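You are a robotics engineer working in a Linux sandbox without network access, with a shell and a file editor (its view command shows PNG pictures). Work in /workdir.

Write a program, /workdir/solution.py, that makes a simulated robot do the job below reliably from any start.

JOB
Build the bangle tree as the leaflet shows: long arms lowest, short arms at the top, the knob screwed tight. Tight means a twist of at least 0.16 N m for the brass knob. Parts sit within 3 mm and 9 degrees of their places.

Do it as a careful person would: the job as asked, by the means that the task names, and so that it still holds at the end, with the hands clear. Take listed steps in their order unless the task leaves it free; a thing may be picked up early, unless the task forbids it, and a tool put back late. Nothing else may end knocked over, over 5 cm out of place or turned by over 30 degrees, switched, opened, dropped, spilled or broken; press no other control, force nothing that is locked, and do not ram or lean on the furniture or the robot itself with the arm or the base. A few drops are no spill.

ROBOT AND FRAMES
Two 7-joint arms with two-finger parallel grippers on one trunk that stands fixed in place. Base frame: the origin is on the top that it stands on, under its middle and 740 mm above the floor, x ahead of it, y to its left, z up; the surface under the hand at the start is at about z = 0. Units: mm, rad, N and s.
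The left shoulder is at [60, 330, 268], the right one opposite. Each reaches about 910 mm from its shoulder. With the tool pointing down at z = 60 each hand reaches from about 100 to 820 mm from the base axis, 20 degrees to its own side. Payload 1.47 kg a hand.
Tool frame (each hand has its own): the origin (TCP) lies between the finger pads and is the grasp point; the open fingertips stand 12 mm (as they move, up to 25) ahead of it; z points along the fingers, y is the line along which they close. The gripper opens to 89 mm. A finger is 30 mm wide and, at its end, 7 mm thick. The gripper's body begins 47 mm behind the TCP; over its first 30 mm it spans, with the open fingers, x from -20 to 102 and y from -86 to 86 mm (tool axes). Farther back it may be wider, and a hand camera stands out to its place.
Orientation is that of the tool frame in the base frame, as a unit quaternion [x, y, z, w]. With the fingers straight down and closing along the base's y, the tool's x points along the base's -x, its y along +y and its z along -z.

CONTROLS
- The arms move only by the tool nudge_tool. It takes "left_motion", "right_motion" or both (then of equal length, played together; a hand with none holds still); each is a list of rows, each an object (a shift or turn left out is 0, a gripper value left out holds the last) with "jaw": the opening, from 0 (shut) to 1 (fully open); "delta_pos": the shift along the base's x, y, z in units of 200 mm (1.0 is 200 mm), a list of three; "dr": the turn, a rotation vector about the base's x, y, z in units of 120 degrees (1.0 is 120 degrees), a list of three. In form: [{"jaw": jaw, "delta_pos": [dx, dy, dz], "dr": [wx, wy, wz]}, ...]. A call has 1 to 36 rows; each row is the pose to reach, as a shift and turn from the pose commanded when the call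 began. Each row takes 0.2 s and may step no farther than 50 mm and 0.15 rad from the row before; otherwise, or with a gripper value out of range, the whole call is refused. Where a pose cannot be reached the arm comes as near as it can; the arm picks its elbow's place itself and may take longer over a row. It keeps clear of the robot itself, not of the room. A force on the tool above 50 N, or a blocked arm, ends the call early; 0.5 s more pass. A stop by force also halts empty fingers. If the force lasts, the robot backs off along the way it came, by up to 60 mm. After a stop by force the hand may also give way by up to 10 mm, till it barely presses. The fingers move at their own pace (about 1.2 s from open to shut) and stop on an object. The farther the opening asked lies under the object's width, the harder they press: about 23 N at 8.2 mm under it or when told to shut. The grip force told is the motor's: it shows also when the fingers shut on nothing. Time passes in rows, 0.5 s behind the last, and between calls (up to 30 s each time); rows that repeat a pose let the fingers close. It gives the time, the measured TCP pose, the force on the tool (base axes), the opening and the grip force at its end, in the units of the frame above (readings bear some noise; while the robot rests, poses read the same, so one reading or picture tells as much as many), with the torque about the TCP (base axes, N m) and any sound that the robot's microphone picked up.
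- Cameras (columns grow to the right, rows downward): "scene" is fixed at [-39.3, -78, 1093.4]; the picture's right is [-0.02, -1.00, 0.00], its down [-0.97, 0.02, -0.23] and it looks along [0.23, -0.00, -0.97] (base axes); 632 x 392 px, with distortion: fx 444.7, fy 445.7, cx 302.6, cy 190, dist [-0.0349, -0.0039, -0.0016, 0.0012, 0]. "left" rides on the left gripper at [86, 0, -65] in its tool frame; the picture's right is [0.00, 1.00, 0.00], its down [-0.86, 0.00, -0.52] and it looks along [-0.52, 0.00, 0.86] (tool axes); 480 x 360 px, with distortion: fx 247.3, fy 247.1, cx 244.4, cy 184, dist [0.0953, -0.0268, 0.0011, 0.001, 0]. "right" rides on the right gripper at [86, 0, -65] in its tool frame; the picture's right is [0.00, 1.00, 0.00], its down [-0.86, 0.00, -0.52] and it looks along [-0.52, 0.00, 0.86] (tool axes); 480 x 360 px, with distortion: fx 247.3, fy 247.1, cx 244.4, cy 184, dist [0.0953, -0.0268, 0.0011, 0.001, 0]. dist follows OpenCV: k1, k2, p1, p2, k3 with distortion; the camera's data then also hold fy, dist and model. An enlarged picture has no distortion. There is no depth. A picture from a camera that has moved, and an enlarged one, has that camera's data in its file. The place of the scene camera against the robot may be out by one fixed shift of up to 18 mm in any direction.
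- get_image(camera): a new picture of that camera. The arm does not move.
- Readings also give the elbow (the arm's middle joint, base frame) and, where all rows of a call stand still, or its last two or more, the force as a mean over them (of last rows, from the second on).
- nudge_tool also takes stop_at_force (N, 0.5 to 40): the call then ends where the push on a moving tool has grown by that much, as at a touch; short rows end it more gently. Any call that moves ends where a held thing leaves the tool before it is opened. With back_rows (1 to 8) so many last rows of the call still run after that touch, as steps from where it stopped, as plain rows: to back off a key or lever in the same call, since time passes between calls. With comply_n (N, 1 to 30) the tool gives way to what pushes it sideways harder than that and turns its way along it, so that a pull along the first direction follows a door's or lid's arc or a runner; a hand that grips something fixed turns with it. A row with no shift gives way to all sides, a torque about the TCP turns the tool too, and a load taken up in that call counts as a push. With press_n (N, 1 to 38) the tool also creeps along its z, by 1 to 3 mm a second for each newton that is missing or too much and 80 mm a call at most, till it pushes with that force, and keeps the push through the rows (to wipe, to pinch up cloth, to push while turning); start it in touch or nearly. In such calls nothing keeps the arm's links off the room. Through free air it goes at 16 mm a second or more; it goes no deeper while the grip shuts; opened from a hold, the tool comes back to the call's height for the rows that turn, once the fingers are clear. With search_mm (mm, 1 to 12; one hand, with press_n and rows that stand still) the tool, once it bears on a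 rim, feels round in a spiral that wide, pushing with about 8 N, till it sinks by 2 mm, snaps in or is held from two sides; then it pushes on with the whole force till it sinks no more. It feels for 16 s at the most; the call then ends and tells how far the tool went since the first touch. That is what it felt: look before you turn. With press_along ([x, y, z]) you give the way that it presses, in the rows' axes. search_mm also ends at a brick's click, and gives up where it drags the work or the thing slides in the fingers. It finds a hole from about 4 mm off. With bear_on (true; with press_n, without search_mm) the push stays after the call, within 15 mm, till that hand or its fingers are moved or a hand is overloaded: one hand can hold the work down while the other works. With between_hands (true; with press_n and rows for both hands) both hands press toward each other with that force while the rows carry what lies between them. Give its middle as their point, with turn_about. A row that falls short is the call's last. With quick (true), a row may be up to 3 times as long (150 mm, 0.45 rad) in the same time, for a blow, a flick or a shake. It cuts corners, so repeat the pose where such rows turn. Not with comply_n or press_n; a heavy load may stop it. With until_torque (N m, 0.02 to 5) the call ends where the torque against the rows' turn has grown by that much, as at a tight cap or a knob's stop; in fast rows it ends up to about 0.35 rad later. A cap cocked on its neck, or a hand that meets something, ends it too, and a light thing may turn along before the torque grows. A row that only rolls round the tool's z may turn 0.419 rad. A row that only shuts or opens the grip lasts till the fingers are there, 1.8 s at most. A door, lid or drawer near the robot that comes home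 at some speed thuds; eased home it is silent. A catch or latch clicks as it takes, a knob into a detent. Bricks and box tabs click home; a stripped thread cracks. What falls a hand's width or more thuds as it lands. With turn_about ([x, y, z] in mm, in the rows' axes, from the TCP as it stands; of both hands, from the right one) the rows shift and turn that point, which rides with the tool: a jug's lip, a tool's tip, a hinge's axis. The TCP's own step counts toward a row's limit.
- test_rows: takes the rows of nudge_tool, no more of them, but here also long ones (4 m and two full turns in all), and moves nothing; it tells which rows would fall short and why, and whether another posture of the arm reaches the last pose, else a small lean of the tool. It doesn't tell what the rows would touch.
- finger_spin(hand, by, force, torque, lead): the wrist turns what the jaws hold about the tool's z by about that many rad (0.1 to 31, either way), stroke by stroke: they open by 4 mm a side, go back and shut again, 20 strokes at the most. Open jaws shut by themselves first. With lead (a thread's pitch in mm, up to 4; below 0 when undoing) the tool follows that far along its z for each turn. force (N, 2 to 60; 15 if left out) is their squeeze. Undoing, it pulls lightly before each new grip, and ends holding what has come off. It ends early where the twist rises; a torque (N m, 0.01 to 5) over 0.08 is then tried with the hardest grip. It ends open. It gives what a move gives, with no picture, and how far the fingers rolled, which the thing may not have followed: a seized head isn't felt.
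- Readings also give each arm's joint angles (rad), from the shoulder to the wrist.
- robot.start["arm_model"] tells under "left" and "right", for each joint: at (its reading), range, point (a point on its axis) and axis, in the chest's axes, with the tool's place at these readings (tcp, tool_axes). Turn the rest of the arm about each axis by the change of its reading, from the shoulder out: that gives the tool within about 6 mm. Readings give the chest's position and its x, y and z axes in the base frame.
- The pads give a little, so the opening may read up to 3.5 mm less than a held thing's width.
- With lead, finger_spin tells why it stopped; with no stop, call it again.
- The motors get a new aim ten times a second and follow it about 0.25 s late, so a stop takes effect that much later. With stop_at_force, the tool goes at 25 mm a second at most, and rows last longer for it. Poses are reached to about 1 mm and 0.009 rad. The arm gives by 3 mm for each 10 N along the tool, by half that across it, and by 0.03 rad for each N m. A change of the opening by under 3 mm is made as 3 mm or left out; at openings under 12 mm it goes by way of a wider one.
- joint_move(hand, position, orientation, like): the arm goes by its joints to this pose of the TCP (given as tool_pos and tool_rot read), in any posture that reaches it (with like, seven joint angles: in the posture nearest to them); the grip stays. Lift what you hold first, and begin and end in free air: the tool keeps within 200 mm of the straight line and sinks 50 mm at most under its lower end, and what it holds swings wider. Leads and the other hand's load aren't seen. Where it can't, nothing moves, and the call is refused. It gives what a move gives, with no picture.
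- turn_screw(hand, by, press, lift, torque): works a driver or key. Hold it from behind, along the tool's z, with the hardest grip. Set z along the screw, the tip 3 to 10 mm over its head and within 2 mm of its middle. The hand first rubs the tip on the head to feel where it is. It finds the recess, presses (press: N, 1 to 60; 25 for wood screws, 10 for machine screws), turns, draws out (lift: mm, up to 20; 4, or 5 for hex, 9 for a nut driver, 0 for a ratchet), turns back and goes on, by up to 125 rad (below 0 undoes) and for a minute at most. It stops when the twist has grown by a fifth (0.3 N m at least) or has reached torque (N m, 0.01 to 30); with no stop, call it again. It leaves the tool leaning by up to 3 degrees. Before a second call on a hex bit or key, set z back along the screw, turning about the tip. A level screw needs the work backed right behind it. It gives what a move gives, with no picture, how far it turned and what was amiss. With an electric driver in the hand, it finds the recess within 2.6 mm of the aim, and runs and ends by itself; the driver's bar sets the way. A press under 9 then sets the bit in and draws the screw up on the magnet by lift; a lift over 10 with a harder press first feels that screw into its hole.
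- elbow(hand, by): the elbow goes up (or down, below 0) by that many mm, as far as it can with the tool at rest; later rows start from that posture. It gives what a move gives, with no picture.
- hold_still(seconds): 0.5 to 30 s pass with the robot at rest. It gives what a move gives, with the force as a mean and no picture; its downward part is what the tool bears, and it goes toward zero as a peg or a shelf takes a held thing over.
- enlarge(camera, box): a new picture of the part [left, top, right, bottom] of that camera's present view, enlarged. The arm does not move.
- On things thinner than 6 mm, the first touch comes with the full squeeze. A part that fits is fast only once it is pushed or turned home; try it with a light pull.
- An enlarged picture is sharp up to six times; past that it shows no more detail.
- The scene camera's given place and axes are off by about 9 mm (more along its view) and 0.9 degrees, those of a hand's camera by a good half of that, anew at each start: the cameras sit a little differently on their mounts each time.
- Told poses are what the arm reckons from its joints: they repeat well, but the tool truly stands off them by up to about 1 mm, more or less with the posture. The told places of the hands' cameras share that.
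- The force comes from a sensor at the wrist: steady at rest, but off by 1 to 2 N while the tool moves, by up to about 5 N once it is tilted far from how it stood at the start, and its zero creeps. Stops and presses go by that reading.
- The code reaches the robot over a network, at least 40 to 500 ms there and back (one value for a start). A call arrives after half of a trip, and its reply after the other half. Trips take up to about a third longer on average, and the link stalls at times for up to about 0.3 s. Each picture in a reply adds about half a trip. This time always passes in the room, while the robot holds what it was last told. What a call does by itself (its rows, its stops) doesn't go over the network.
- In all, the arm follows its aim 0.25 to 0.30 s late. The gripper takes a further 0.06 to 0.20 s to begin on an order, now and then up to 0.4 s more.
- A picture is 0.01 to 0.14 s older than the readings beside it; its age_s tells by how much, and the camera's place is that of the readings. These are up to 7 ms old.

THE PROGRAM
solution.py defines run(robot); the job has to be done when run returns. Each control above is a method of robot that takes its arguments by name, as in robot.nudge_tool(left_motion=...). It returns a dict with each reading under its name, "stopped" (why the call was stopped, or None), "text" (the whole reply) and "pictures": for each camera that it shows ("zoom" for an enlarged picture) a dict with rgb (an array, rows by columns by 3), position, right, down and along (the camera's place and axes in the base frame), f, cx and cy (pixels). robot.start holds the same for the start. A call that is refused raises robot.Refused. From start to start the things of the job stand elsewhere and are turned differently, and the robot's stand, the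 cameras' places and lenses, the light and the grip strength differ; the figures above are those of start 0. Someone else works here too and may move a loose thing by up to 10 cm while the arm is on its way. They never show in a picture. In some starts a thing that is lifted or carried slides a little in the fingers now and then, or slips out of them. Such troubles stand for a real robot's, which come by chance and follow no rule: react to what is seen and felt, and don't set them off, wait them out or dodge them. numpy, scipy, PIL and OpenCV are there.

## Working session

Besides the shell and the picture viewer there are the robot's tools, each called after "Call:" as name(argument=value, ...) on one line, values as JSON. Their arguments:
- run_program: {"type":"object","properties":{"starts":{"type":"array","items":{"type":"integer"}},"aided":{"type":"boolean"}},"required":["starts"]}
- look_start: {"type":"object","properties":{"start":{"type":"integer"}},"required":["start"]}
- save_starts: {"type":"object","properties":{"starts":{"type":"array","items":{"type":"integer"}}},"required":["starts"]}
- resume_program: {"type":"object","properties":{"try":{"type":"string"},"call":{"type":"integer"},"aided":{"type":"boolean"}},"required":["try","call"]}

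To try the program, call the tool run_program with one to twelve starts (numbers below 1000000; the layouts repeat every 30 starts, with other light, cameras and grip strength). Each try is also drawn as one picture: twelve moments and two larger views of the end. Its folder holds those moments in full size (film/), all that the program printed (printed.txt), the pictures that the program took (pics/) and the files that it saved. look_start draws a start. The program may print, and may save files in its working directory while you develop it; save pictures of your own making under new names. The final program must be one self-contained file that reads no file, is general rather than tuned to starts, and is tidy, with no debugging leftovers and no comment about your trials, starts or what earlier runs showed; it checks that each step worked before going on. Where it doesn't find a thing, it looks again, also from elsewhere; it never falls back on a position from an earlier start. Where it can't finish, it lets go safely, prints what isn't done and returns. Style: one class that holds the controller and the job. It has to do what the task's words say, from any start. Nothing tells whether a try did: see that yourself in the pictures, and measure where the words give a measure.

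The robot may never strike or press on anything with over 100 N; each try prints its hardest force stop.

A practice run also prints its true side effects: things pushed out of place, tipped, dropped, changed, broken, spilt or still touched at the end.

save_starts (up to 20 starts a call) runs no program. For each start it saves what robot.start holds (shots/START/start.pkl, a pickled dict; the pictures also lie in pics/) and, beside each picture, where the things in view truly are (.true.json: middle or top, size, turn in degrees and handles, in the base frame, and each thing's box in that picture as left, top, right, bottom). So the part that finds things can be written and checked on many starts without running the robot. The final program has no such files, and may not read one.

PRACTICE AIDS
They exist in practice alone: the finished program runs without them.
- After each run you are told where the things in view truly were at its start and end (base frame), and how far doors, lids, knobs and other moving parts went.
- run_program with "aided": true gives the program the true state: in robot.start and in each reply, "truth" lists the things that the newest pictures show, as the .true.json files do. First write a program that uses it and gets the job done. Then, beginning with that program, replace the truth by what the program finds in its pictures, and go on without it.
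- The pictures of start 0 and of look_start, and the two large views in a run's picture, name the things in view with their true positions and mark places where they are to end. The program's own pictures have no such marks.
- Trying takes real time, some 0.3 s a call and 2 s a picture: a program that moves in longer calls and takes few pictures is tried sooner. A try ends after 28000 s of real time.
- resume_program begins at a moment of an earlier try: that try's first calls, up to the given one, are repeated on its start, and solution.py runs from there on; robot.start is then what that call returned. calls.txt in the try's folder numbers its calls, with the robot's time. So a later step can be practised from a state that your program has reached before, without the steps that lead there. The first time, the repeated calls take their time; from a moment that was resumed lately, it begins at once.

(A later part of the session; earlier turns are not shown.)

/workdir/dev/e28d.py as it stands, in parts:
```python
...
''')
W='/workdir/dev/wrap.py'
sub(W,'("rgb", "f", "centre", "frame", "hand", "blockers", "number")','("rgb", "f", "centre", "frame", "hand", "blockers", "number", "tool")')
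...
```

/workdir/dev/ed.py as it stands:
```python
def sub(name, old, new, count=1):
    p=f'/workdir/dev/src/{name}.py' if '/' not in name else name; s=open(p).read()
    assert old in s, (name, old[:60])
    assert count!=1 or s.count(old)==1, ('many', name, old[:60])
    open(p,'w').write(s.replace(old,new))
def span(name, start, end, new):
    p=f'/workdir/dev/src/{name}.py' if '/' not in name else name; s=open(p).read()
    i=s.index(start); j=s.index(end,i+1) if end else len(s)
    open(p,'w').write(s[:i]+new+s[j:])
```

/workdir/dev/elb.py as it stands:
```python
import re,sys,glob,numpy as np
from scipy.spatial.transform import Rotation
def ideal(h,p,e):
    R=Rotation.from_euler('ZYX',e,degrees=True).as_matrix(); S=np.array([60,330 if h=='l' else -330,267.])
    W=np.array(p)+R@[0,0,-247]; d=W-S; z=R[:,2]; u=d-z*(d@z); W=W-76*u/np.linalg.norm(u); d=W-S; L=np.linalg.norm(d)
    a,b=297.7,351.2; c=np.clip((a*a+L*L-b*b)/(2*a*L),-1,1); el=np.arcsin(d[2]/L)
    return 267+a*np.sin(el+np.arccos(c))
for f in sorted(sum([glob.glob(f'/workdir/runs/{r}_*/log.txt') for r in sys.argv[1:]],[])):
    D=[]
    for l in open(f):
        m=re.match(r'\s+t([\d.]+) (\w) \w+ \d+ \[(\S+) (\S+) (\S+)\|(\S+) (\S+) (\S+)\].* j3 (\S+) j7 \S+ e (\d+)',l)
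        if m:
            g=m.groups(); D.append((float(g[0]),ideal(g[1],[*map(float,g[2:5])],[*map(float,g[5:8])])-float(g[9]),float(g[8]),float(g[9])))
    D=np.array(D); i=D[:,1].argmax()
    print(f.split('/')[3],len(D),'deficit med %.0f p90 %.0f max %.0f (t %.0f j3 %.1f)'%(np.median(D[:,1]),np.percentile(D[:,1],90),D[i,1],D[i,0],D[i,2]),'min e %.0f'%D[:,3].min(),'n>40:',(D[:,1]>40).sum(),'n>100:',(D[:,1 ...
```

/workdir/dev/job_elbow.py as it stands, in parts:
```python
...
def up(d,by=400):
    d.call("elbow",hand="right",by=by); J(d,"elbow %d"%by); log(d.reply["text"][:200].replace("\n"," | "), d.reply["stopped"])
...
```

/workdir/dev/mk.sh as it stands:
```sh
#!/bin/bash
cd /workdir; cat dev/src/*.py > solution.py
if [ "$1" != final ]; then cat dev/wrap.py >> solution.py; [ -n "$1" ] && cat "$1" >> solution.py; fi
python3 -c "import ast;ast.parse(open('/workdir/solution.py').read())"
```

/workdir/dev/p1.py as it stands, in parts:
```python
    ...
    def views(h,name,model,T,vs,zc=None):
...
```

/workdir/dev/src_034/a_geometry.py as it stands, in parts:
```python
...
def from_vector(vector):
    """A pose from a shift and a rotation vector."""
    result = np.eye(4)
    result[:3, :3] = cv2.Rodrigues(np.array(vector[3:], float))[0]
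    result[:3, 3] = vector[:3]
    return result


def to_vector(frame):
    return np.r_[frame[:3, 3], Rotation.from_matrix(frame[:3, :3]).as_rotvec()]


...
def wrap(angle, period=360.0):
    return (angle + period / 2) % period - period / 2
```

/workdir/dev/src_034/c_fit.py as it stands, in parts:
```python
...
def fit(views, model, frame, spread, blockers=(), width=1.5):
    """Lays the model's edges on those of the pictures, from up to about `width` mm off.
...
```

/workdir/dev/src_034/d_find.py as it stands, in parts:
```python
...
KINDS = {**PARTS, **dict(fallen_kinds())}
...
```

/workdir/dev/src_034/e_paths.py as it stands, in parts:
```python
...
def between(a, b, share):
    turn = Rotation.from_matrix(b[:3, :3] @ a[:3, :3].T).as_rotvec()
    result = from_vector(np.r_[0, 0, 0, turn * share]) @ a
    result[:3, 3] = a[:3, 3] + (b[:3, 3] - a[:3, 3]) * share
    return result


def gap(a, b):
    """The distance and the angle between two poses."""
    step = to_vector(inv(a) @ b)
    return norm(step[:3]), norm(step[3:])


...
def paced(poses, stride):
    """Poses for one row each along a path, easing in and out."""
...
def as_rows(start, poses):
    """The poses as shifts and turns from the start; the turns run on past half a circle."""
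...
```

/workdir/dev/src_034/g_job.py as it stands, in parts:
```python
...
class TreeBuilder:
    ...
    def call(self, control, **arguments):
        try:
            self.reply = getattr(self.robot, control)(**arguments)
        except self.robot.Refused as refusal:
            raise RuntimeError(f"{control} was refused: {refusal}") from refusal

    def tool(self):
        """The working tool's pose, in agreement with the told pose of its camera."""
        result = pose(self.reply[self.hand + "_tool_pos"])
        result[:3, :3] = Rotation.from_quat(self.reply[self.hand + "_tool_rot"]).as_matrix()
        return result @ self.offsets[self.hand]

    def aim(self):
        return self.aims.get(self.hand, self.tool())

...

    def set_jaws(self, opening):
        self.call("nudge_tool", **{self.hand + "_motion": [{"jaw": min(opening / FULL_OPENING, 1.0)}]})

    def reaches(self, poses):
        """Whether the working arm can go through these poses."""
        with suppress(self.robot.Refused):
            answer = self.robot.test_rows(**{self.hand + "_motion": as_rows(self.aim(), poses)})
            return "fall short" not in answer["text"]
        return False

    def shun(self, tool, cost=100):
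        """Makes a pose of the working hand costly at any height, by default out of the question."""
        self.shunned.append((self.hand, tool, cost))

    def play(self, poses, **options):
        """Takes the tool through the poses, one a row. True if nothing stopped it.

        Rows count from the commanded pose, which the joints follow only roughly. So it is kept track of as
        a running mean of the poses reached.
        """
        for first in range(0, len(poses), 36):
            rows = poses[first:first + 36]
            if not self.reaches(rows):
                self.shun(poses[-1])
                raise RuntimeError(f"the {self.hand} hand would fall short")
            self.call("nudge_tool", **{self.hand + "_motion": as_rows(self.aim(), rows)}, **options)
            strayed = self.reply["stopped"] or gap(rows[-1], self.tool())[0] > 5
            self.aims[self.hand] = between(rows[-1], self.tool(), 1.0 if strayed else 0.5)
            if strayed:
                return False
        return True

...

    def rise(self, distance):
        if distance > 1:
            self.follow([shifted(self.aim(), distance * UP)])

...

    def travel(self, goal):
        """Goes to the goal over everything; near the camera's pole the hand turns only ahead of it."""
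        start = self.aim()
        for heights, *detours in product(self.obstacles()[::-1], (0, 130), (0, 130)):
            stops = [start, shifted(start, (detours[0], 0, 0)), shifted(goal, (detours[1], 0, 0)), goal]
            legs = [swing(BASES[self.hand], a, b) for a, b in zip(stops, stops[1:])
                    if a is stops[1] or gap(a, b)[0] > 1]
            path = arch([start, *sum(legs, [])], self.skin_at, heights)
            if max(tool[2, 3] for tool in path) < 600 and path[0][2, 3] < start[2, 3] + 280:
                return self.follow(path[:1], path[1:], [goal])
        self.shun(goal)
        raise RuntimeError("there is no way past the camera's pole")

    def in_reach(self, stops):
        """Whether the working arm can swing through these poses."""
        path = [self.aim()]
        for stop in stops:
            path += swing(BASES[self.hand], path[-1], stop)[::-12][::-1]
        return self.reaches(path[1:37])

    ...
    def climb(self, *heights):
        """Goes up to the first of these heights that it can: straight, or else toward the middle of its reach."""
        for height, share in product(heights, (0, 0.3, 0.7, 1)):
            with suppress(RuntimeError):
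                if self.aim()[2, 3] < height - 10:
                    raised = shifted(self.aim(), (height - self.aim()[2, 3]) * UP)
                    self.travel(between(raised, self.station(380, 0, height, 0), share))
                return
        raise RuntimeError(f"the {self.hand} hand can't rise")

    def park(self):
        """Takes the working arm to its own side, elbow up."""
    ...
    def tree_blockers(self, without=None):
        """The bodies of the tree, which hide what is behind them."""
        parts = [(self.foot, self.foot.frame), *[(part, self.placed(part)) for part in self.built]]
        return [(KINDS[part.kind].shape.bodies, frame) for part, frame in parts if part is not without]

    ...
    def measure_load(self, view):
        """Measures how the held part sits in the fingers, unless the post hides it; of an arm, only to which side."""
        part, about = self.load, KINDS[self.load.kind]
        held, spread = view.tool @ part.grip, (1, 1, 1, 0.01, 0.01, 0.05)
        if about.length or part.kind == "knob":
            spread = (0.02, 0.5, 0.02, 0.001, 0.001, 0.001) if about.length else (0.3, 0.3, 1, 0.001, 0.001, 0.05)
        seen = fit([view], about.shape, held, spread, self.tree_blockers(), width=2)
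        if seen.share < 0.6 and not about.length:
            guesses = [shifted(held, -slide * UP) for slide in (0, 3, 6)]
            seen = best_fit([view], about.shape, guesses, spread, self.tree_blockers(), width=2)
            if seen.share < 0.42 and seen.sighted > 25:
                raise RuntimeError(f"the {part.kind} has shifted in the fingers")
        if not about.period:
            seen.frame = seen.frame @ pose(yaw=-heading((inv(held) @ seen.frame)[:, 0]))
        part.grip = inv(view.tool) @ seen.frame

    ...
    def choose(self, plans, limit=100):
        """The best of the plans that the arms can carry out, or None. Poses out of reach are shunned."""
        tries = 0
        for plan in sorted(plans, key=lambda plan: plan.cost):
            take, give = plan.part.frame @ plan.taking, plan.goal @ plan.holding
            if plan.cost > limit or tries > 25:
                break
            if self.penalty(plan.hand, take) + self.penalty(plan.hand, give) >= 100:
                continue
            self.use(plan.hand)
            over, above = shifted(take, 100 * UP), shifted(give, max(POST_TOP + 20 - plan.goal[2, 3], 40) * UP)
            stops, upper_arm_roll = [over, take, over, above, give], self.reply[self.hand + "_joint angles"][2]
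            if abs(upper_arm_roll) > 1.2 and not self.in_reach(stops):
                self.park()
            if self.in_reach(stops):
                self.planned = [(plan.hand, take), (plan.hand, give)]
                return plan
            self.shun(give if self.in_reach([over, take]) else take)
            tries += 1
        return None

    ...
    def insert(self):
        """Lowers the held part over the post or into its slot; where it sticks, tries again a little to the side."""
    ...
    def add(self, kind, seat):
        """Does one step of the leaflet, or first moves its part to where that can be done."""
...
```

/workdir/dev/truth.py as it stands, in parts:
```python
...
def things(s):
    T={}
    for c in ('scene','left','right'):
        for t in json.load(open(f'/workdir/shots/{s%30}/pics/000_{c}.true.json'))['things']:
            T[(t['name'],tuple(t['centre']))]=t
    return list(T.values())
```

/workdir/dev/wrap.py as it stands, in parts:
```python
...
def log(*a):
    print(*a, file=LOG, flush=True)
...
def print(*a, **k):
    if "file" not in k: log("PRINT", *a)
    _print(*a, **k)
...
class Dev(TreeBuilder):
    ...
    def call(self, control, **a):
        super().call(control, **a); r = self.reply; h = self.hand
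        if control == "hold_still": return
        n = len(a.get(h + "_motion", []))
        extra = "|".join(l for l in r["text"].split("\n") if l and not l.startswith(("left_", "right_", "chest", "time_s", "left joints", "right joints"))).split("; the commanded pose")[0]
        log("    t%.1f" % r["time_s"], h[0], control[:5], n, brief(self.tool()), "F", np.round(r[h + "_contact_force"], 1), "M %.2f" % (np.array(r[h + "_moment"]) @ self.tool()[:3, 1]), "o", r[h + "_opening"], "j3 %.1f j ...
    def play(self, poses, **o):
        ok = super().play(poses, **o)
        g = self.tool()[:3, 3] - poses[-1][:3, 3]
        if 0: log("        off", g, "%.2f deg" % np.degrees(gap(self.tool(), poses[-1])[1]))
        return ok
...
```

```bash
cd /workdir/dev; cat > t_load.py <<'E'
from lib import *
import re
def P(s):
    v=[float(x) for x in re.split(r'[ |]',s)]; T=np.eye(4); T[:3,3]=v[:3]; T[:3,:3]=Rotation.from_euler('ZYX',v[3:],degrees=True).as_matrix(); return T
def D(s):
    v=np.array([float(x) for x in re.split(r'[ |]',s)]); v[3:]=np.radians(v[3:]); return from_vector(v)
n=0
for run in sorted(glob.glob('/workdir/runs/03[14]_*')):
    V={k['number']:k for k in pickle.load(open(run+'/views.pkl','rb'))}; seen=set()
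    for l in open(run+'/log.txt'):
        m=re.match(r"\s+fit \[(\d+)\] \['(dark hub|pale hub|spool|dish)'\] share (\S+) n \d+ \((.*?)\) \[(.*?)\]",l)
        if not m or int(m[1]) in seen: continue
        T=P(m[5]); seen.add(int(m[1]))
        if T[2,3]<200: continue
        view=Record(**V[int(m[1])],fields={}); view.blockers=view.blockers[:1]; held=T@inv(D(m[4])); sp=(1,1,1,.01,.01,.05)
        a,b=[fit([view],KINDS[m[2]].shape,held,sp,width=w) for w in (2,0.6)]; d=to_vector(inv(a.frame)@b.frame); n+=1
        if norm(d[:2])>0.4 or (abs(d[5])>0.02 and 'hub' in m[2]) or max(a.share,b.share)<0.6:
            f=lambda s:(to_vector(inv(held)@s.frame)*[1,1,1,57,57,57]).round(1)
            print(run[-11:],m[1],m[2],'wide %.2f'%a.share,f(a),'narrow %.2f'%b.share,f(b))
print(n)
E
python3 t_load.py 2>&1 | cut -c1-170 | tail -60
```

```text
031_start10 33 pale hub wide 0.87 [ 0.  -0.9 -0.3  2.1  0.  -0.3] narrow 0.40 [ 0.  -2.4 -0.7 -1.2 -0.2 -0.2]
031_start10 78 spool wide 0.56 [ 0.2 -0.   0.1  0.1 -0.   0. ] narrow 0.56 [ 0.2 -0.1  0.1  0.1  0.   0. ]
031_start10 121 pale hub wide 0.89 [ 0.6 -0.8 -1.2 -0.3  1.8  2. ] narrow 0.33 [-1.5 -0.6 -0.7 -0.5 -1.3 -0.3]
031_start17 60 spool wide 0.65 [-2.3 -0.4  0.9  0.4  1.2 -0. ] narrow 0.44 [-0.2  0.4  0.3  0.9 -0.5 -0. ]
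031_start20 93 spool wide 0.55 [ 0.  -0.1  0.   0.   0.   0. ] narrow 0.55 [ 0. -0.  0.  0.  0.  0.]
031_start21 65 spool wide 0.56 [ 0.3 -0.3  0.1  0.2  0.8  0. ] narrow 0.57 [ 0.3 -0.2  0.1  0.2  0.8  0. ]
031_start22 63 spool wide 0.58 [-0.4 -0.3  0.  -0.   0.7 -0. ] narrow 0.58 [-0.4 -0.3  0.  -0.   0.7 -0. ]
031_start23 22 pale hub wide 0.75 [-0.2 -1.4 -0.5 -0.1 -1.1  2.7] narrow 0.84 [-0.4 -0.  -0.2 -0.2 -0.3 -0. ]
031_start23 58 spool wide 0.57 [ 0.2 -0.1 -0.1 -0.4  1.1 -0. ] narrow 0.57 [ 0.2 -0.1 -0.1 -0.4  1.1  0. ]
031_start23 59 spool wide 0.53 [ 0.1 -0.1 -0.   0.  -0.   0. ] narrow 0.52 [ 0.1 -0.1 -0.   0.1 -0.1  0. ]
031_start25 72 spool wide 0.57 [ 0.1 -0.5  0.3 -0.1  0.9  0. ] narrow 0.57 [ 0.1 -0.5  0.3 -0.2  0.9  0. ]
031_start25 73 spool wide 0.54 [-0.1  0.1 -0.1  0.5 -0.2 -0. ] narrow 0.54 [-0.1  0.1 -0.1  0.4 -0.2 -0. ]
031_start25 113 spool wide 0.50 [0.9 0.6 0.1 0.4 0.1 0. ] narrow 0.49 [ 0.8  0.6  0.1  0.5  0.2 -0. ]
031_start25 114 spool wide 0.55 [ 0.  -0.2 -0.1  0.1 -0.1 -0. ] narrow 0.53 [ 0.  -0.1 -0.1  0.  -0.1 -0. ]
031_start26 59 spool wide 0.49 [ 0.2 -1.4  0.7 -0.3  0.   0. ] narrow 0.53 [ 0.  -0.8  0.2  0.9  1.  -0. ]
031_start26 60 spool wide 0.48 [-0.2 -0.6 -0.5  1.9  0.2  0. ] narrow 0.52 [-0.1 -1.2 -0.3  1.7  0.1  0. ]
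031_start27 61 spool wide 0.60 [-0.6  0.1 -0.1  0.   0.1 -0. ] narrow 0.59 [-0.6 -0.  -0.1  0.   0.1  0. ]
031_start27 108 spool wide 0.51 [-1.   1.2 -0.2 -0.6 -0.1  0. ] narrow 0.52 [-0.9  1.  -0.3 -0.5  0.  -0. ]
031_start27 109 spool wide 0.54 [-0.6  1.6  0.2 -0.4 -0.1 -0. ] narrow 0.55 [-0.7  1.7  0.2 -0.4 -0.1 -0. ]
031_start27 110 spool wide 0.48 [ 0.4 -0.9 -0.1 -0.3 -0.   0. ] narrow 0.53 [ 0.3 -0.9 -0.2 -0.8  0.1 -0. ]
031_start27 111 spool wide 0.54 [-0.4  1.   0.1  0.4 -0.  -0. ] narrow 0.56 [-0.3  0.5 -0.1 -0.3  0.  -0. ]
031_start28 73 dark hub wide 0.83 [-0.2 -0.9 -0.5  0.2 -0.1 -0.3] narrow 0.78 [-0.4 -0.9 -0.5  0.2 -0.1  1. ]
/031_start9 40 pale hub wide 0.86 [-0.3  0.1 -0.8  0.1 -1.4 -0.4] narrow 0.71 [-3.5 -0.5  0.1 -0.2 -1.5 -0.6]
034_start33 77 dark hub wide 0.90 [-0.3  0.7 -0.4  0.7  1.7 -2.4] narrow 0.73 [-0.3  0.8 -0.4  0.8  1.6  2.5]
034_start34 18 dish wide 0.85 [-2.2  1.1 -0.3 -0.2 -0.3 -0. ] narrow 0.51 [-0.2  1.1 -0.3 -0.2  0.5  0. ]
034_start34 62 dark hub wide 0.71 [-1.  -0.3 -0.4 -0.7 -0.3  1.8] narrow 0.74 [-0.2  0.2  0.1  0.2 -0.2 -0.2]
034_start34 98 spool wide 0.34 [ 0.7  0.8  0.1 -0.4  0.8 -0. ] narrow 0.35 [ 0.6  1.1  0.3 -0.5  1.2 -0. ]
034_start36 24 pale hub wide 0.93 [ 0.5 -0.5 -1.9  0.4  1.8 -2.9] narrow 0.27 [ 1.1 -0.7  0.5 -0.   0.1  0.4]
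034_start36 109 spool wide 0.55 [-0.  -0.2  0.2  0.1  0.4 -0. ] narrow 0.54 [ 0.  -0.2  0.2  0.2  0.6 -0. ]
034_start36 110 spool wide 0.50 [ 0.4  0.1 -0.4  0.2 -1.1  0. ] narrow 0.52 [ 0.  -0.   0.2 -0.   0.7 -0. ]
034_start37 69 spool wide 0.59 [-0.1  0.  -0.  -0.1  0.2  0. ] narrow 0.59 [-0.1  0.  -0.  -0.1  0.2  0. ]
034_start37 73 dark hub wide 0.51 [-0.7  1.8 -0.1 -0.1 -0.   4.7] narrow 0.70 [-0.2 -0.2 -0.1  0.   0.2 -0.1]
034_start37 127 spool wide 0.27 [ 0.2 -2.6  0.2 -2.2 -0.9  0. ] narrow 0.26 [-0.1 -0.2 -0.2 -0.  -0.7  0. ]
034_start38 74 dark hub wide 0.44 [-1.8 -0.7  0.9  1.1  0.4  0.3] narrow 0.75 [ 0.1  0.1 -0.  -0.1 -0.1 -0. ]
034_start46 73 spool wide 0.58 [ 0.6 -3.6 -0.2 -0.7 -0.2 -0. ] narrow 0.58 [ 0.5 -3.6 -0.4 -0.4 -0.2 -0. ]
034_start46 114 spool wide 0.56 [ 0.6 -0.6  0.2 -0.7 -0.4  0. ] narrow 0.55 [ 0.6 -0.6  0.2 -0.7 -0.4 -0. ]
034_start49 84 spool wide 0.58 [-0.5 -0.8  0.2  0.2  0.6  0. ] narrow 0.57 [-0.4 -0.8  0.2  0.2  0.6 -0. ]
034_start49 128 pale hub wide 0.32 [-0.5 -2.4 -0.3  0.4 -0.6  3.4] narrow 0.33 [-0.7  2.4 -0.3 -0.3  0.2  0.5]
034_start49 129 pale hub wide 0.45 [-0.1 -0.1 -0.  -0.1 -0.1  0.2] narrow 0.48 [-0.1  0.1 -0.1 -0.  -0.1  0.2]
034_start50 76 spool wide 0.58 [ 0.   0.1  0.1  0.   0.3 -0. ] narrow 0.56 [ 0.   0.1  0.1  0.1  0.3 -0. ]
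290
```

```bash
cd /workdir; cat dev/ed.py; python3 - <<'E'
import sys; sys.path.insert(0,'/workdir/dev')
from ed import *
sub('g_job','''    def set_jaws(self, opening):''','''    def joints(self):
        return self.reply[self.hand + "_joint angles"]

    def set_jaws(self, opening):''')
span('g_job','    def play(self, poses, **options):','    def rise(self, distance):','''    def raise_elbow(self):
        """Brings the elbow back up if it has swung out to the side, where the forearm could touch things."""
        if abs(np.sin(self.joints()[1:3]).prod()) > 0.3:
            with suppress(RuntimeError):
                self.call("elbow", hand=self.hand, by=400)

    def play(self, poses, far=False, **options):
        """Takes the tool through the poses, one a row; a far way in stages, elbow up. True if nothing stopped it.

        Rows count from the commanded pose, which the joints follow only roughly. So it is kept track of as
        a running mean of the poses reached.
        """
        for rows in np.array_split(poses, (len(poses) - 1) // (12 if far else 36) + 1):
            if not self.reaches(rows):
                self.shun(poses[-1])
                raise RuntimeError(f"the {self.hand} hand would fall short")
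            self.call("nudge_tool", **{self.hand + "_motion": as_rows(self.aim(), rows)}, **options)
            strayed = self.reply["stopped"] or gap(rows[-1], self.tool())[0] > 5
            self.aims[self.hand] = between(rows[-1], self.tool(), 1.0 if strayed else 0.5)
            if strayed:
                return False
            if far:
                self.raise_elbow()
        return True

    def follow(self, *legs, far=False):
        """Takes the tool along paths through free air, slowing down between them."""
        poses = [self.aim()]
        for leg in legs:
            poses += paced([poses[-1], *leg], 40)
        if not self.play(poses[1:], far):
            raise RuntimeError(f"the {self.hand} hand didn't get there: {self.reply['stopped'] or 'it fell short'}")

''')
sub('g_job','''    def travel(self, goal):
        """Goes to the goal over everything;''','''    def pass_over(self, goal):
        """Goes to the goal over everything;''')
sub('g_job','return self.follow(path[:1], path[1:], [goal])','return self.follow(path[:1], path[1:], [goal], far=True)')
sub('g_job','''    def in_reach(self, stops):''','''    def travel(self, goal):
        """Goes to the goal; an empty arm whose upper half has rolled over is first set straight by parking it."""
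        if not self.load and abs(self.joints()[2]) > 1.4:
            self.park()
        self.pass_over(goal)

    def in_reach(self, stops):''')
sub('g_job','self.travel(between(raised,','self.pass_over(between(raised,')
sub('g_job','''            stops, upper_arm_roll = [over, take, over, above, give], self.reply[self.hand + "_joint angles"][2]
            if abs(upper_arm_roll) > 1.2 and not self.in_reach(stops):''','''            stops = [over, take, over, above, give]
            if abs(self.joints()[2]) > 1.2 and not self.in_reach(stops):''')
sub('g_job','''        seen = fit([view], about.shape, held, spread, self.tree_blockers(), width=2)
        if seen.share < 0.6 and''','''        fits = [fit([view], about.shape, held, spread, self.tree_blockers(), width) for width in (2, 0.6)]
        seen = max(fits, key=lambda option: option.share)
        if seen.share < 0.6 and''')
E
sed -i 's/def play(self, poses, \*\*o):/def play(self, poses, *a, **o):/; s/ok = super().play(poses, \*\*o)/ok = super().play(poses, *a, **o)/' dev/wrap.py
grep -n "def park" -A12 dev/src/g_job.py; grep -n "def arch" -A22 dev/src/*.py; cat dev/sim.py | head -70
```

```text
def sub(name, old, new, count=1):
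    p=f'/workdir/dev/src/{name}.py' if '/' not in name else name; s=open(p).read()
    assert old in s, (name, old[:60])
    assert count!=1 or s.count(old)==1, ('many', name, old[:60])
    open(p,'w').write(s.replace(old,new))
def span(name, start, end, new):
    p=f'/workdir/dev/src/{name}.py' if '/' not in name else name; s=open(p).read()
    i=s.index(start); j=s.index(end,i+1) if end else len(s)
    open(p,'w').write(s[:i]+new+s[j:])
285:    def park(self):
286-        """Takes the working arm to its own side, elbow up."""
287-        goal = self.station(330, -95 if self.hand == "right" else 95, 400, 0)
288-        if gap(self.tool(), goal)[0] > 10:
289-            self.climb(400, 340, 280)
290-            self.call("joint_move", hand=self.hand, position=goal[:3, 3].tolist(),
291-                      orientation=Rotation.from_matrix(goal[:3, :3]).as_quat().tolist(), like=PARKED_JOINTS)
292-            self.aims[self.hand] = goal @ self.offsets[self.hand]
293-
294-    def use(self, hand):
295-        if hand != self.hand:
296-            self.park()
297-            self.hand = hand
dev/src/f_room.py:147:def arch(path, skin_at, heights):
dev/src/f_room.py-148-    """The path raised, in one rise and one fall, so that the points that move with the tool pass over the heights."""
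dev/src/f_room.py-149-    needed = []
dev/src/f_room.py-150-    for tool in path:
dev/src/f_room.py-151-        placed = skin_at(tool)
dev/src/f_room.py-152-        needed.append(tool[2, 3] + max(0, (np.maximum(heights[cells(placed)], MARGINS[-1]) - placed[:, 2]).max()))
dev/src/f_room.py-153-    needed = np.array(needed)
dev/src/f_room.py-154-    needed = np.maximum(needed, np.maximum(np.r_[needed[1:], 0], np.r_[0, needed[:-1]]))
dev/src/f_room.py-155-    levels = np.minimum(np.maximum.accumulate(needed), np.maximum.accumulate(needed[::-1])[::-1])
dev/src/f_room.py-156-    return [shifted(tool, (level - tool[2, 3]) * UP) for tool, level in zip(path, levels)]
dev/src/f_room.py-157-
dev/src/f_room.py-158-
# offline dry run of the planning on surveyed layouts
exec(open('/workdir/dev/lib.py').read())
def br(T):
    e=Rotation.from_matrix(T[:3,:3]).as_euler('ZYX',degrees=True); return "[%.0f %.0f %.0f|%.0f %.0f %.0f]"%(*T[:3,3],*e)
class Dry(TreeBuilder):
    def use(self,h): self.hand=h
    def in_reach(self,s): return True
    def take(self,plan):
        self.out.append('%s%s%s:%.1f'%(plan.hand[0],{'fit':'','move':'>','right':'^'}[plan.purpose],''.join(w[0] for w in plan.part.kind.split()) if ' ' in plan.part.kind else plan.part.kind[:2],plan.cost))
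        if VERB: print('  ',self.out[-1],br(plan.part.frame@plan.taking),br(plan.goal@plan.holding))
        plan.part.grip=inv(plan.holding); self.forget(plan.part); self.load=plan.part; self.plan=plan; self.right=plan.purpose=='right'; return True
    def set_down(self,place,h=0): self.load.kind=upright(self.load.kind) if self.right else self.load.kind; self.load.frame=levelled(place); self.loose.append(self.load); self.load=None
    def insert(self): pass
    def holding(self): return True
    def screw_down(self): return True
    def release(self): self.load=None
    def inspect_tree(self,s): return True
    def follow(self,*a): pass
    def lower(self,*a): pass
    def aim(self): return np.eye(4)
    def tool(self): return self.plan.goal@self.plan.holding
    def measure_foot(self): self.out.append('FOOT'+br(self.foot.frame))
    def park(self): pass
    def recover(self): raise SystemError
    def finish(self): pass
VERB='-v' in sys.argv
ims=[]
for a in sys.argv[1:]:
    if a=='-v': continue
    n,s=map(int,a.split(':')); o=offline(n,s); b=Dry.__new__(Dry); vars(b).update(vars(o)); b.out=[]; b.reply={h+'_joint angles':[0]*7 for h in BASES}; t=time.process_time()
    m0=showmap(b.room,b.table,[b.foot,*b.loose])
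    try:
        b.prepare_site(); m1=showmap(b.room,b.table,[b.foot,*b.loose]); ims+=[m0,m1]; b.build()
    except (SystemError,RuntimeError) as e: print('FAIL',e)
    print(s,len(b.built),'cpu %.0f'%(time.process_time()-t),' '.join(b.out))
if ims: tile([cv2.resize(i,None,fx=.6,fy=.6,interpolation=cv2.INTER_AREA) for i in ims],4 if len(ims)>2 else 2,'/workdir/pics/a.png')
```

```bash
cd /workdir; grep -h "refused" runs/*/printed.txt | cut -c1-150 | sort | uniq -c | head; head -c 900 runs/034_start50/calls.txt; grep -c . runs/034_start50/calls.txt; grep -i "lean\|blocked" runs/034_start50/calls.txt | head -3
python3 - <<'E'
import sys; sys.path.insert(0,'/workdir/dev')
from ed import *
sub('g_job','''        if not self.load and abs(self.joints()[2]) > 1.4:
            self.park()
        self.pass_over(goal)''','''        if not self.load and abs(self.joints()[2]) > 1.4:
            with suppress(RuntimeError):
                self.park()
        self.pass_over(goal)''')
sub('/workdir/dev/wrap.py','''        super().call(control, **a); r = self.reply; h = self.hand
''','''        before = self.aim(); super().call(control, **a); r = self.reply; h = self.hand
        rows = a.get(h + "_motion", [{}])
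        if "delta_pos" in rows[-1] and not r["stopped"]:
            want = from_vector(np.r_[0, 0, 0, np.array(rows[-1]["dr"]) * np.radians(120)]) @ before; want[:3, 3] = before[:3, 3] + 200 * np.array(rows[-1]["delta_pos"])
            far, angle = gap(want, self.tool())
            if far > 2 or angle > 0.015: log("      residual %.1f %.3f" % (far, angle))
''')
E
dev/mk.sh
```

```text
1 0.2 s test_rows
2 2.2 s nudge_tool
3 5.8 s joint_move
4 7.6 s nudge_tool
5 7.8 s test_rows
6 12.9 s nudge_tool
7 14.0 s hold_still
8 14.1 s enlarge
9 14.3 s test_rows
10 17.5 s nudge_tool
11 18.6 s hold_still
12 18.7 s enlarge
13 18.9 s test_rows
14 21.7 s nudge_tool
15 22.8 s hold_still
16 22.9 s enlarge
17 23.1 s test_rows
18 27.5 s nudge_tool
19 28.6 s hold_still
20 28.7 s enlarge
21 28.9 s test_rows
22 33.3 s nudge_tool
23 34.4 s hold_still
24 34.5 s enlarge
25 34.7 s test_rows
26 38.3 s nudge_tool
27 39.4 s hold_still
28 39.5 s enlarge
29 39.7 s test_rows
30 40.9 s nudge_tool
31 44.0 s joint_move
32 45.8 s nudge_tool
33 46.0 s test_rows
34 50.0 s nudge_tool
35 51.1 s hold_still
36 51.2 s enlarge
37 51.4 s test_rows
38 55.0 s nudge_tool
39 56.1 s hold_still
40 56.2 s enlarge
41 56.4 s test_rows
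42 60.8 s nudge_tool
43 61.9 s hold_still
44 62.0 s enlarge
45 62.1 s test_rows
46 66.2 1261
```

Call:
run_program(starts=[50,52,40])

```text
start 50: the program ran to its end; ended at 1563 s after 1305 calls; force stops 0; side effects: none; picture: runs/036_start50/film.png
truly, at the start (base frame, mm): marble foot middle [278.0, -358.0, 98.0], turned -109.0 degrees; pin dish middle [424.0, -598.0, 20.0], turned 78.0 degrees; pale hub middle [310.0, -738.0, 11.0], turned -85.0 degrees; long arm middle [371.0, -222.0, 14.0], turned 1.0 degrees; long arm middle [428.0, -172.0, 14.0], turned 6.0 degrees; long arm middle [474.0, -99.0, 14.0], turned 4.0 degrees; long arm middle [342.0, -94.0, 14.0], turned 81.0 degrees; spool middle [269.0, -513.0, 16.0], turned 70.0 degrees; dark hub middle [172.0, -572.0, 11.0], turned -71.0 degrees; medium arm middle [383.0, -16.0, 14.0], turned -2.0 degrees; medium arm middle [348.0, 81.0, 14.0], turned 7.0 degrees; medium arm middle [230.0, -206.0, 14.0], turned 33.0 degrees; medium arm middle [191.0, -146.0, 14.0], turned -2.0 degrees; spool middle [456.0, -384.0, 16.0], turned 52.0 degrees; pale hub middle [65.0, -608.0, 11.0], turned -159.0 degrees; short arm middle [267.0, -66.0, 14.0], turned -41.0 degrees
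truly, at the end (base frame, mm): marble foot middle [357.0, -457.0, 98.0], turned -75.0 degrees; pin dish middle [356.0, -457.0, 36.0], turned 106.0 degrees; pale hub middle [357.0, -457.0, 175.0], turned -75.0 degrees; long arm middle [297.0, -474.0, 73.0], turned -165.0 degrees; long arm middle [342.0, -396.0, 73.0], turned 105.0 degrees; long arm middle [419.0, -441.0, 73.0], turned 15.0 degrees; long arm middle [374.0, -518.0, 73.0], turned -75.0 degrees; spool middle [358.0, -458.0, 148.0], turned 83.0 degrees; dark hub middle [358.0, -457.0, 121.0], turned -30.0 degrees; medium arm middle [404.0, -484.0, 127.0], turned -30.0 degrees; medium arm middle [311.0, -430.0, 127.0], turned 150.0 degrees; medium arm middle [385.0, -411.0, 127.0], turned 60.0 degrees; medium arm middle [331.0, -503.0, 127.0], turned -120.0 degrees; spool middle [358.0, -457.0, 94.0], turned 68.0 degrees; pale hub middle [358.0, -457.0, 67.0], turned -165.0 degrees; short arm middle [346.0, -414.0, 181.0], turned 105.0 degrees
Setback: the medium arm has shifted in the fingers
The tree is built and its knob is tight.

start 52: the program ran to its end; ended at 1752 s after 1280 calls; force stops 0; side effects: none; picture: runs/036_start52/film.png
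truly, at the start (base frame, mm): marble foot middle [404.0, -429.0, 98.0], turned -71.0 degrees; pin dish middle [426.0, -640.0, 20.0], turned -65.0 degrees; pale hub middle [132.0, -444.0, 11.0], turned -78.0 degrees; long arm middle [383.0, -298.0, 14.0], turned 174.0 degrees; long arm middle [443.0, -241.0, 14.0], turned 15.0 degrees; long arm middle [403.0, -197.0, 14.0], turned 0.0 degrees; long arm middle [461.0, -152.0, 14.0], turned 14.0 degrees; spool middle [262.0, -392.0, 16.0], turned -170.0 degrees; dark hub middle [101.0, -693.0, 11.0], turned -22.0 degrees; medium arm middle [444.0, -90.0, 14.0], turned 1.0 degrees; medium arm middle [345.0, -29.0, 14.0], turned -178.0 degrees; medium arm middle [206.0, -336.0, 14.0], turned 6.0 degrees; medium arm middle [302.0, -194.0, 14.0], turned 105.0 degrees; spool middle [503.0, -799.0, 16.0], turned -36.0 degrees; pale hub middle [256.0, -644.0, 11.0], turned 177.0 degrees; short arm middle [220.0, -164.0, 14.0], turned 34.0 degrees
truly, at the end (base frame, mm): marble foot middle [356.0, -487.0, 98.0], turned -81.0 degrees; pin dish middle [356.0, -486.0, 36.0], turned -56.0 degrees; pale hub middle [356.0, -486.0, 175.0], turned -82.0 degrees; long arm middle [294.0, -498.0, 73.0], turned -170.0 degrees; long arm middle [346.0, -425.0, 73.0], turned 100.0 degrees; long arm middle [419.0, -476.0, 73.0], turned 10.0 degrees; long arm middle [367.0, -549.0, 73.0], turned -80.0 degrees; spool middle [356.0, -486.0, 94.0], turned 64.0 degrees; dark hub middle [356.0, -487.0, 121.0], turned -36.0 degrees; medium arm middle [399.0, -519.0, 127.0], turned -36.0 degrees; medium arm middle [313.0, -455.0, 127.0], turned 144.0 degrees; medium arm middle [325.0, -530.0, 127.0], turned -126.0 degrees; medium arm middle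 [388.0, -443.0, 127.0], turned 54.0 degrees; spool middle [356.0, -487.0, 148.0], turned 19.0 degrees; pale hub middle [356.0, -487.0, 67.0], turned 100.0 degrees; short arm middle [312.0, -493.0, 181.0], turned -172.0 degrees
Setback: the medium arm has shifted in the fingers
The tree is built and its knob is tight.

start 40: the program ran to its end; ended at 1744 s after 1172 calls; force stops 0; side effects: none; picture: runs/036_start40/film.png
truly, at the start (base frame, mm): marble foot middle [330.0, -45.0, 98.0], turned -90.0 degrees; pin dish middle [414.0, -291.0, 20.0], turned 92.0 degrees; pale hub middle [236.0, -388.0, 11.0], turned -23.0 degrees; long arm middle [410.0, 87.0, 14.0], turned -139.0 degrees; long arm middle [357.0, 157.0, 14.0], turned 178.0 degrees; long arm middle [401.0, 208.0, 14.0], turned -2.0 degrees; long arm middle [398.0, 247.0, 14.0], turned 0.0 degrees; dark hub middle [477.0, -407.0, 11.0], turned 77.0 degrees; medium arm middle [510.0, 236.0, 14.0], turned 72.0 degrees; medium arm middle [430.0, 360.0, 14.0], turned 21.0 degrees; medium arm middle [137.0, 95.0, 14.0], turned 156.0 degrees; medium arm middle [297.0, 94.0, 14.0], turned 29.0 degrees; spool middle [211.0, -305.0, 16.0], turned -11.0 degrees; pale hub middle [170.0, -158.0, 11.0], turned 150.0 degrees; short arm middle [124.0, 210.0, 14.0], turned -36.0 degrees; short arm middle [184.0, 276.0, 14.0], turned -4.0 degrees
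truly, at the end (base frame, mm): marble foot middle [330.0, -44.0, 98.0], turned -90.0 degrees; pin dish middle [330.0, -45.0, 36.0], turned -158.0 degrees; pale hub middle [330.0, -44.0, 67.0], turned 90.0 degrees; long arm middle [267.0, -44.0, 73.0], turned 180.0 degrees; long arm middle [330.0, 19.0, 73.0], turned 90.0 degrees; long arm middle [393.0, -44.0, 73.0], turned 0.0 degrees; long arm middle [330.0, -108.0, 73.0], turned -90.0 degrees; spool middle [331.0, -44.0, 148.0], turned 3.0 degrees; dark hub middle [331.0, -44.0, 121.0], turned -135.0 degrees; medium arm middle [369.0, -82.0, 127.0], turned -45.0 degrees; medium arm middle [293.0, -82.0, 127.0], turned -135.0 degrees; medium arm middle [293.0, -6.0, 127.0], turned 135.0 degrees; medium arm middle [369.0, -7.0, 127.0], turned 45.0 degrees; spool middle [330.0, -44.0, 94.0], turned -9.0 degrees; pale hub middle [331.0, -44.0, 175.0], turned 88.0 degrees; short arm middle [332.0, 0.0, 181.0], turned 88.0 degrees
The tree is built and its knob is tight.
```

```bash
cd /workdir; python3 dev/elb.py 036; for s in 50 52 40; do f=runs/036_start$s/log.txt; echo "$s elbow $(grep -c ' elbow 0' $f) joint $(grep -c ' joint 0' $f) residual $(grep -c residual $f) leant $(grep -c leant $f)"; grep residual $f | sort -k2 -n | tail -3; grep residual $f | sort -k3 -n | tail -2; tail -1 $f | cut -c1-330; grep " finge " $f | cut -c1-330; done
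```

```text
036_start40 447 deficit med 0 p90 8 max 45 (t 95 j3 0.8) min e 407 n>40: 2 n>100: 0 |j3| max 1.2
036_start50 497 deficit med 0 p90 7 max 167 (t 1442 j3 1.0) min e 383 n>40: 5 n>100: 1 |j3| max 1.2
036_start52 484 deficit med -0 p90 8 max 117 (t 1708 j3 1.0) min e 436 n>40: 6 n>100: 2 |j3| max 1.2
50 elbow 10 joint 3 residual 4 leant 0
      residual 2.1 0.004
      residual 2.3 0.003
      residual 2.3 0.009
      residual 2.1 0.004
      residual 2.3 0.009
wall 3099 cpu 212 {'test_rows': [492, 333.7], 'nudge_tool': [481, 1502.4], 'joint_move': [3, 8.4], 'hold_still': [158, 246.7], 'enlarge': [158, 185.6], 'elbow': [10, 14.8], 'finger_spin': [3, 585.4]}
    t1441.7 r finge 0 [358.9 -458.4 221.3|111.7 0.4 -179.7] F [ 0.  -1.5 -0.8] M 0.22 o 43.5 j3 1.0 j7 3.1 e 383 fingers rolled: 19.373|strokes: 7
    t1504.8 r finge 0 [359.2 -458.8 218.9|120.9 -0.7 180.0] F [ 0.2 -1.4 -0.7] M 0.24 o 42.4 j3 1.0 j7 3.1 e 455 fingers rolled: 15.533|strokes: 6
    t1550.5 r finge 0 [357.1 -459.1 217.7|-73.6 1.0 -179.9] F [ 0.  -1.1 -0.8] M -0.18 o 42.4 j3 0.5 j7 0.6 e 544 fingers rolled: 6.336|strokes: 5|stopped: the twist at the wrist rose to the torque asked for
52 elbow 12 joint 3 residual 0 leant 0
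wall 3203 cpu 198 {'test_rows': [480, 439.6], 'nudge_tool': [466, 1502.3], 'joint_move': [3, 9.5], 'hold_still': [158, 276.5], 'enlarge': [158, 224.4], 'elbow': [12, 22.5], 'finger_spin': [3, 513.0]}
    t1644.5 r finge 0 [355.0 -488.4 220.9|114.4 0.2 179.7] F [ 0.5  0.1 -0.5] M 0.02 o 45.5 j3 1.0 j7 3.1 e 444 fingers rolled: 19.722|strokes: 7
    t1707.5 r finge 0 [355.7 -487.0 219.2|113.2 0.4 179.6] F [ 0.3  0.4 -0.3] M -0.03 o 42.5 j3 1.0 j7 3.1 e 436 fingers rolled: 15.708|strokes: 6
    t1733.5 r finge 0 [355.6 -486.6 218.9|-164.1 0.5 -179.8] F [ 0.5  0.2 -0.4] M 0.06 o 42.5 j3 0.7 j7 2.0 e 526 fingers rolled: 2.566|strokes: 3|stopped: the twist at the wrist rose to the torque asked for
40 elbow 13 joint 8 residual 3 leant 0
      residual 2.1 0.001
      residual 2.1 0.004
      residual 2.6 0.005
      residual 2.1 0.004
      residual 2.6 0.005
wall 3234 cpu 178 {'test_rows': [435, 462.2], 'nudge_tool': [423, 1459.2], 'joint_move': [8, 39.5], 'hold_still': [145, 311.2], 'enlarge': [145, 218.3], 'elbow': [13, 29.8], 'finger_spin': [3, 520.9]}
    t1625.5 l finge 0 [330.9 -44.5 220.0|158.0 -0.6 179.9] F [0.3 0.8 0.3] M 0.01 o 45.2 j3 0.4 j7 -2.6 e 561 fingers rolled: 17.628|strokes: 7
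    t1689.6 l finge 0 [330.9 -44.3 217.2|157.7 0.3 179.7] F [0.4 0.4 0.3] M 0.05 o 45.6 j3 0.5 j7 -2.6 e 562 fingers rolled: 15.708|strokes: 6
    t1725.9 l finge 0 [330.7 -44.1 216.7|-62.6 0.3 -179.5] F [0.5 0.2 0.7] M -0.01 o 43.7 j3 0.5 j7 -0.1 e 561 fingers rolled: 4.73|strokes: 4|stopped: the twist at the wrist rose to the torque asked for
```

```bash
cd /workdir; grep -H " finge " runs/03[0146]_*/log.txt | sed -E 's/runs\/([0-9]+_start[0-9]+).* (t[0-9.]+) (.) finge 0 (\[[^|]*)\|.* j3 (\S+) j7 (\S+) e ([0-9]+).*/\7 \1 \2 \3 \4 j3 \5 j7 \6/' | sort -n | head -14; grep -h " finge " runs/036_start50/log.txt | wc -l; grep -B6 -m1 " finge " runs/036_start50/log.txt | cut -c1-170
```

```text
329 034_start49 t1425.2 r [355.0 -330.1 217.6 j3 0.9 j7 3.1
334 034_start49 t1360.3 r [354.8 -329.3 219.6 j3 0.9 j7 3.1
371 034_start39 t1355.7 r [357.4 -454.0 220.5 j3 1.0 j7 3.1
374 031_start22 t1478.7 r [353.9 -489.7 217.1 j3 2.1 j7 0.1
380 034_start42 t1382.7 r [369.6 -411.2 216.6 j3 2.1 j7 0.3
383 036_start50 t1441.7 r [358.9 -458.4 221.3 j3 1.0 j7 3.1
412 031_start27 t1630.2 r [361.6 -469.6 219.6 j3 1.0 j7 3.1
415 031_start17 t1348.1 r [308.0 -129.3 217.4 j3 2.2 j7 0.4
424 031_start28 t1473.4 l [277.0 -38.8 220.5 j3 1.9 j7 -2.9
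426 031_start28 t1536.2 l [278.3 -39.2 218.2 j3 1.9 j7 -2.9
428 034_start38 t1390.9 r [259.6 -591.9 220.0 j3 1.0 j7 3.1
436 036_start52 t1707.5 r [355.7 -487.0 219.2 j3 1.0 j7 3.1
441 034_start39 t1417.7 r [357.9 -453.9 217.6 j3 1.0 j7 3.1
444 036_start52 t1644.5 r [355.0 -488.4 220.9 j3 1.0 j7 3.1
3
      fit [157] ['knob'] share 0.78 n 106 (0.01 0.04 -0.03|-0.01 -0.01 0.00) [321.8 -502.6 209.4|21.5 0.0 -0.0]
      fit [156, 157] ['pale hub'] share 0.90 n 463 (0.13 -0.16 -0.10|0.04 -0.00 0.42) [357.1 -458.9 163.9|21.4 -0.0 0.0]
    t1370.3 r nudge 4 [357.9 -458.7 236.6|-38.0 -0.4 180.0] F [ 0.  -1.9 -1.4] M -0.19 o 29.2 j3 -0.2 j7 0.4 e 547 
    t1371.2 r nudge 1 [357.7 -458.9 231.1|-38.1 -0.4 180.0] F [ 0.  -1.6 -1.6] M -0.16 o 29.2 j3 -0.2 j7 0.4 e 547 
    t1372.9 r nudge 5 [358.1 -458.8 227.0|-38.1 -0.4 180.0] F [ 0.3 -1.2 -1.6] M -0.17 o 29.2 j3 -0.2 j7 0.4 e 548 
    t1374.6 r nudge 17 [357.5 -458.6 223.4|-38.0 -0.3 179.8] F [ 0.3 -2.1 -4.7] M -0.17 o 28.4 j3 -0.2 j7 0.4 e 548 stopped in row 5 (right hand): the force on the tool c
    t1441.7 r finge 0 [358.9 -458.4 221.3|111.7 0.4 -179.7] F [ 0.  -1.5 -0.8] M 0.22 o 43.5 j3 1.0 j7 3.1 e 383 fingers rolled: 19.373|strokes: 7
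```

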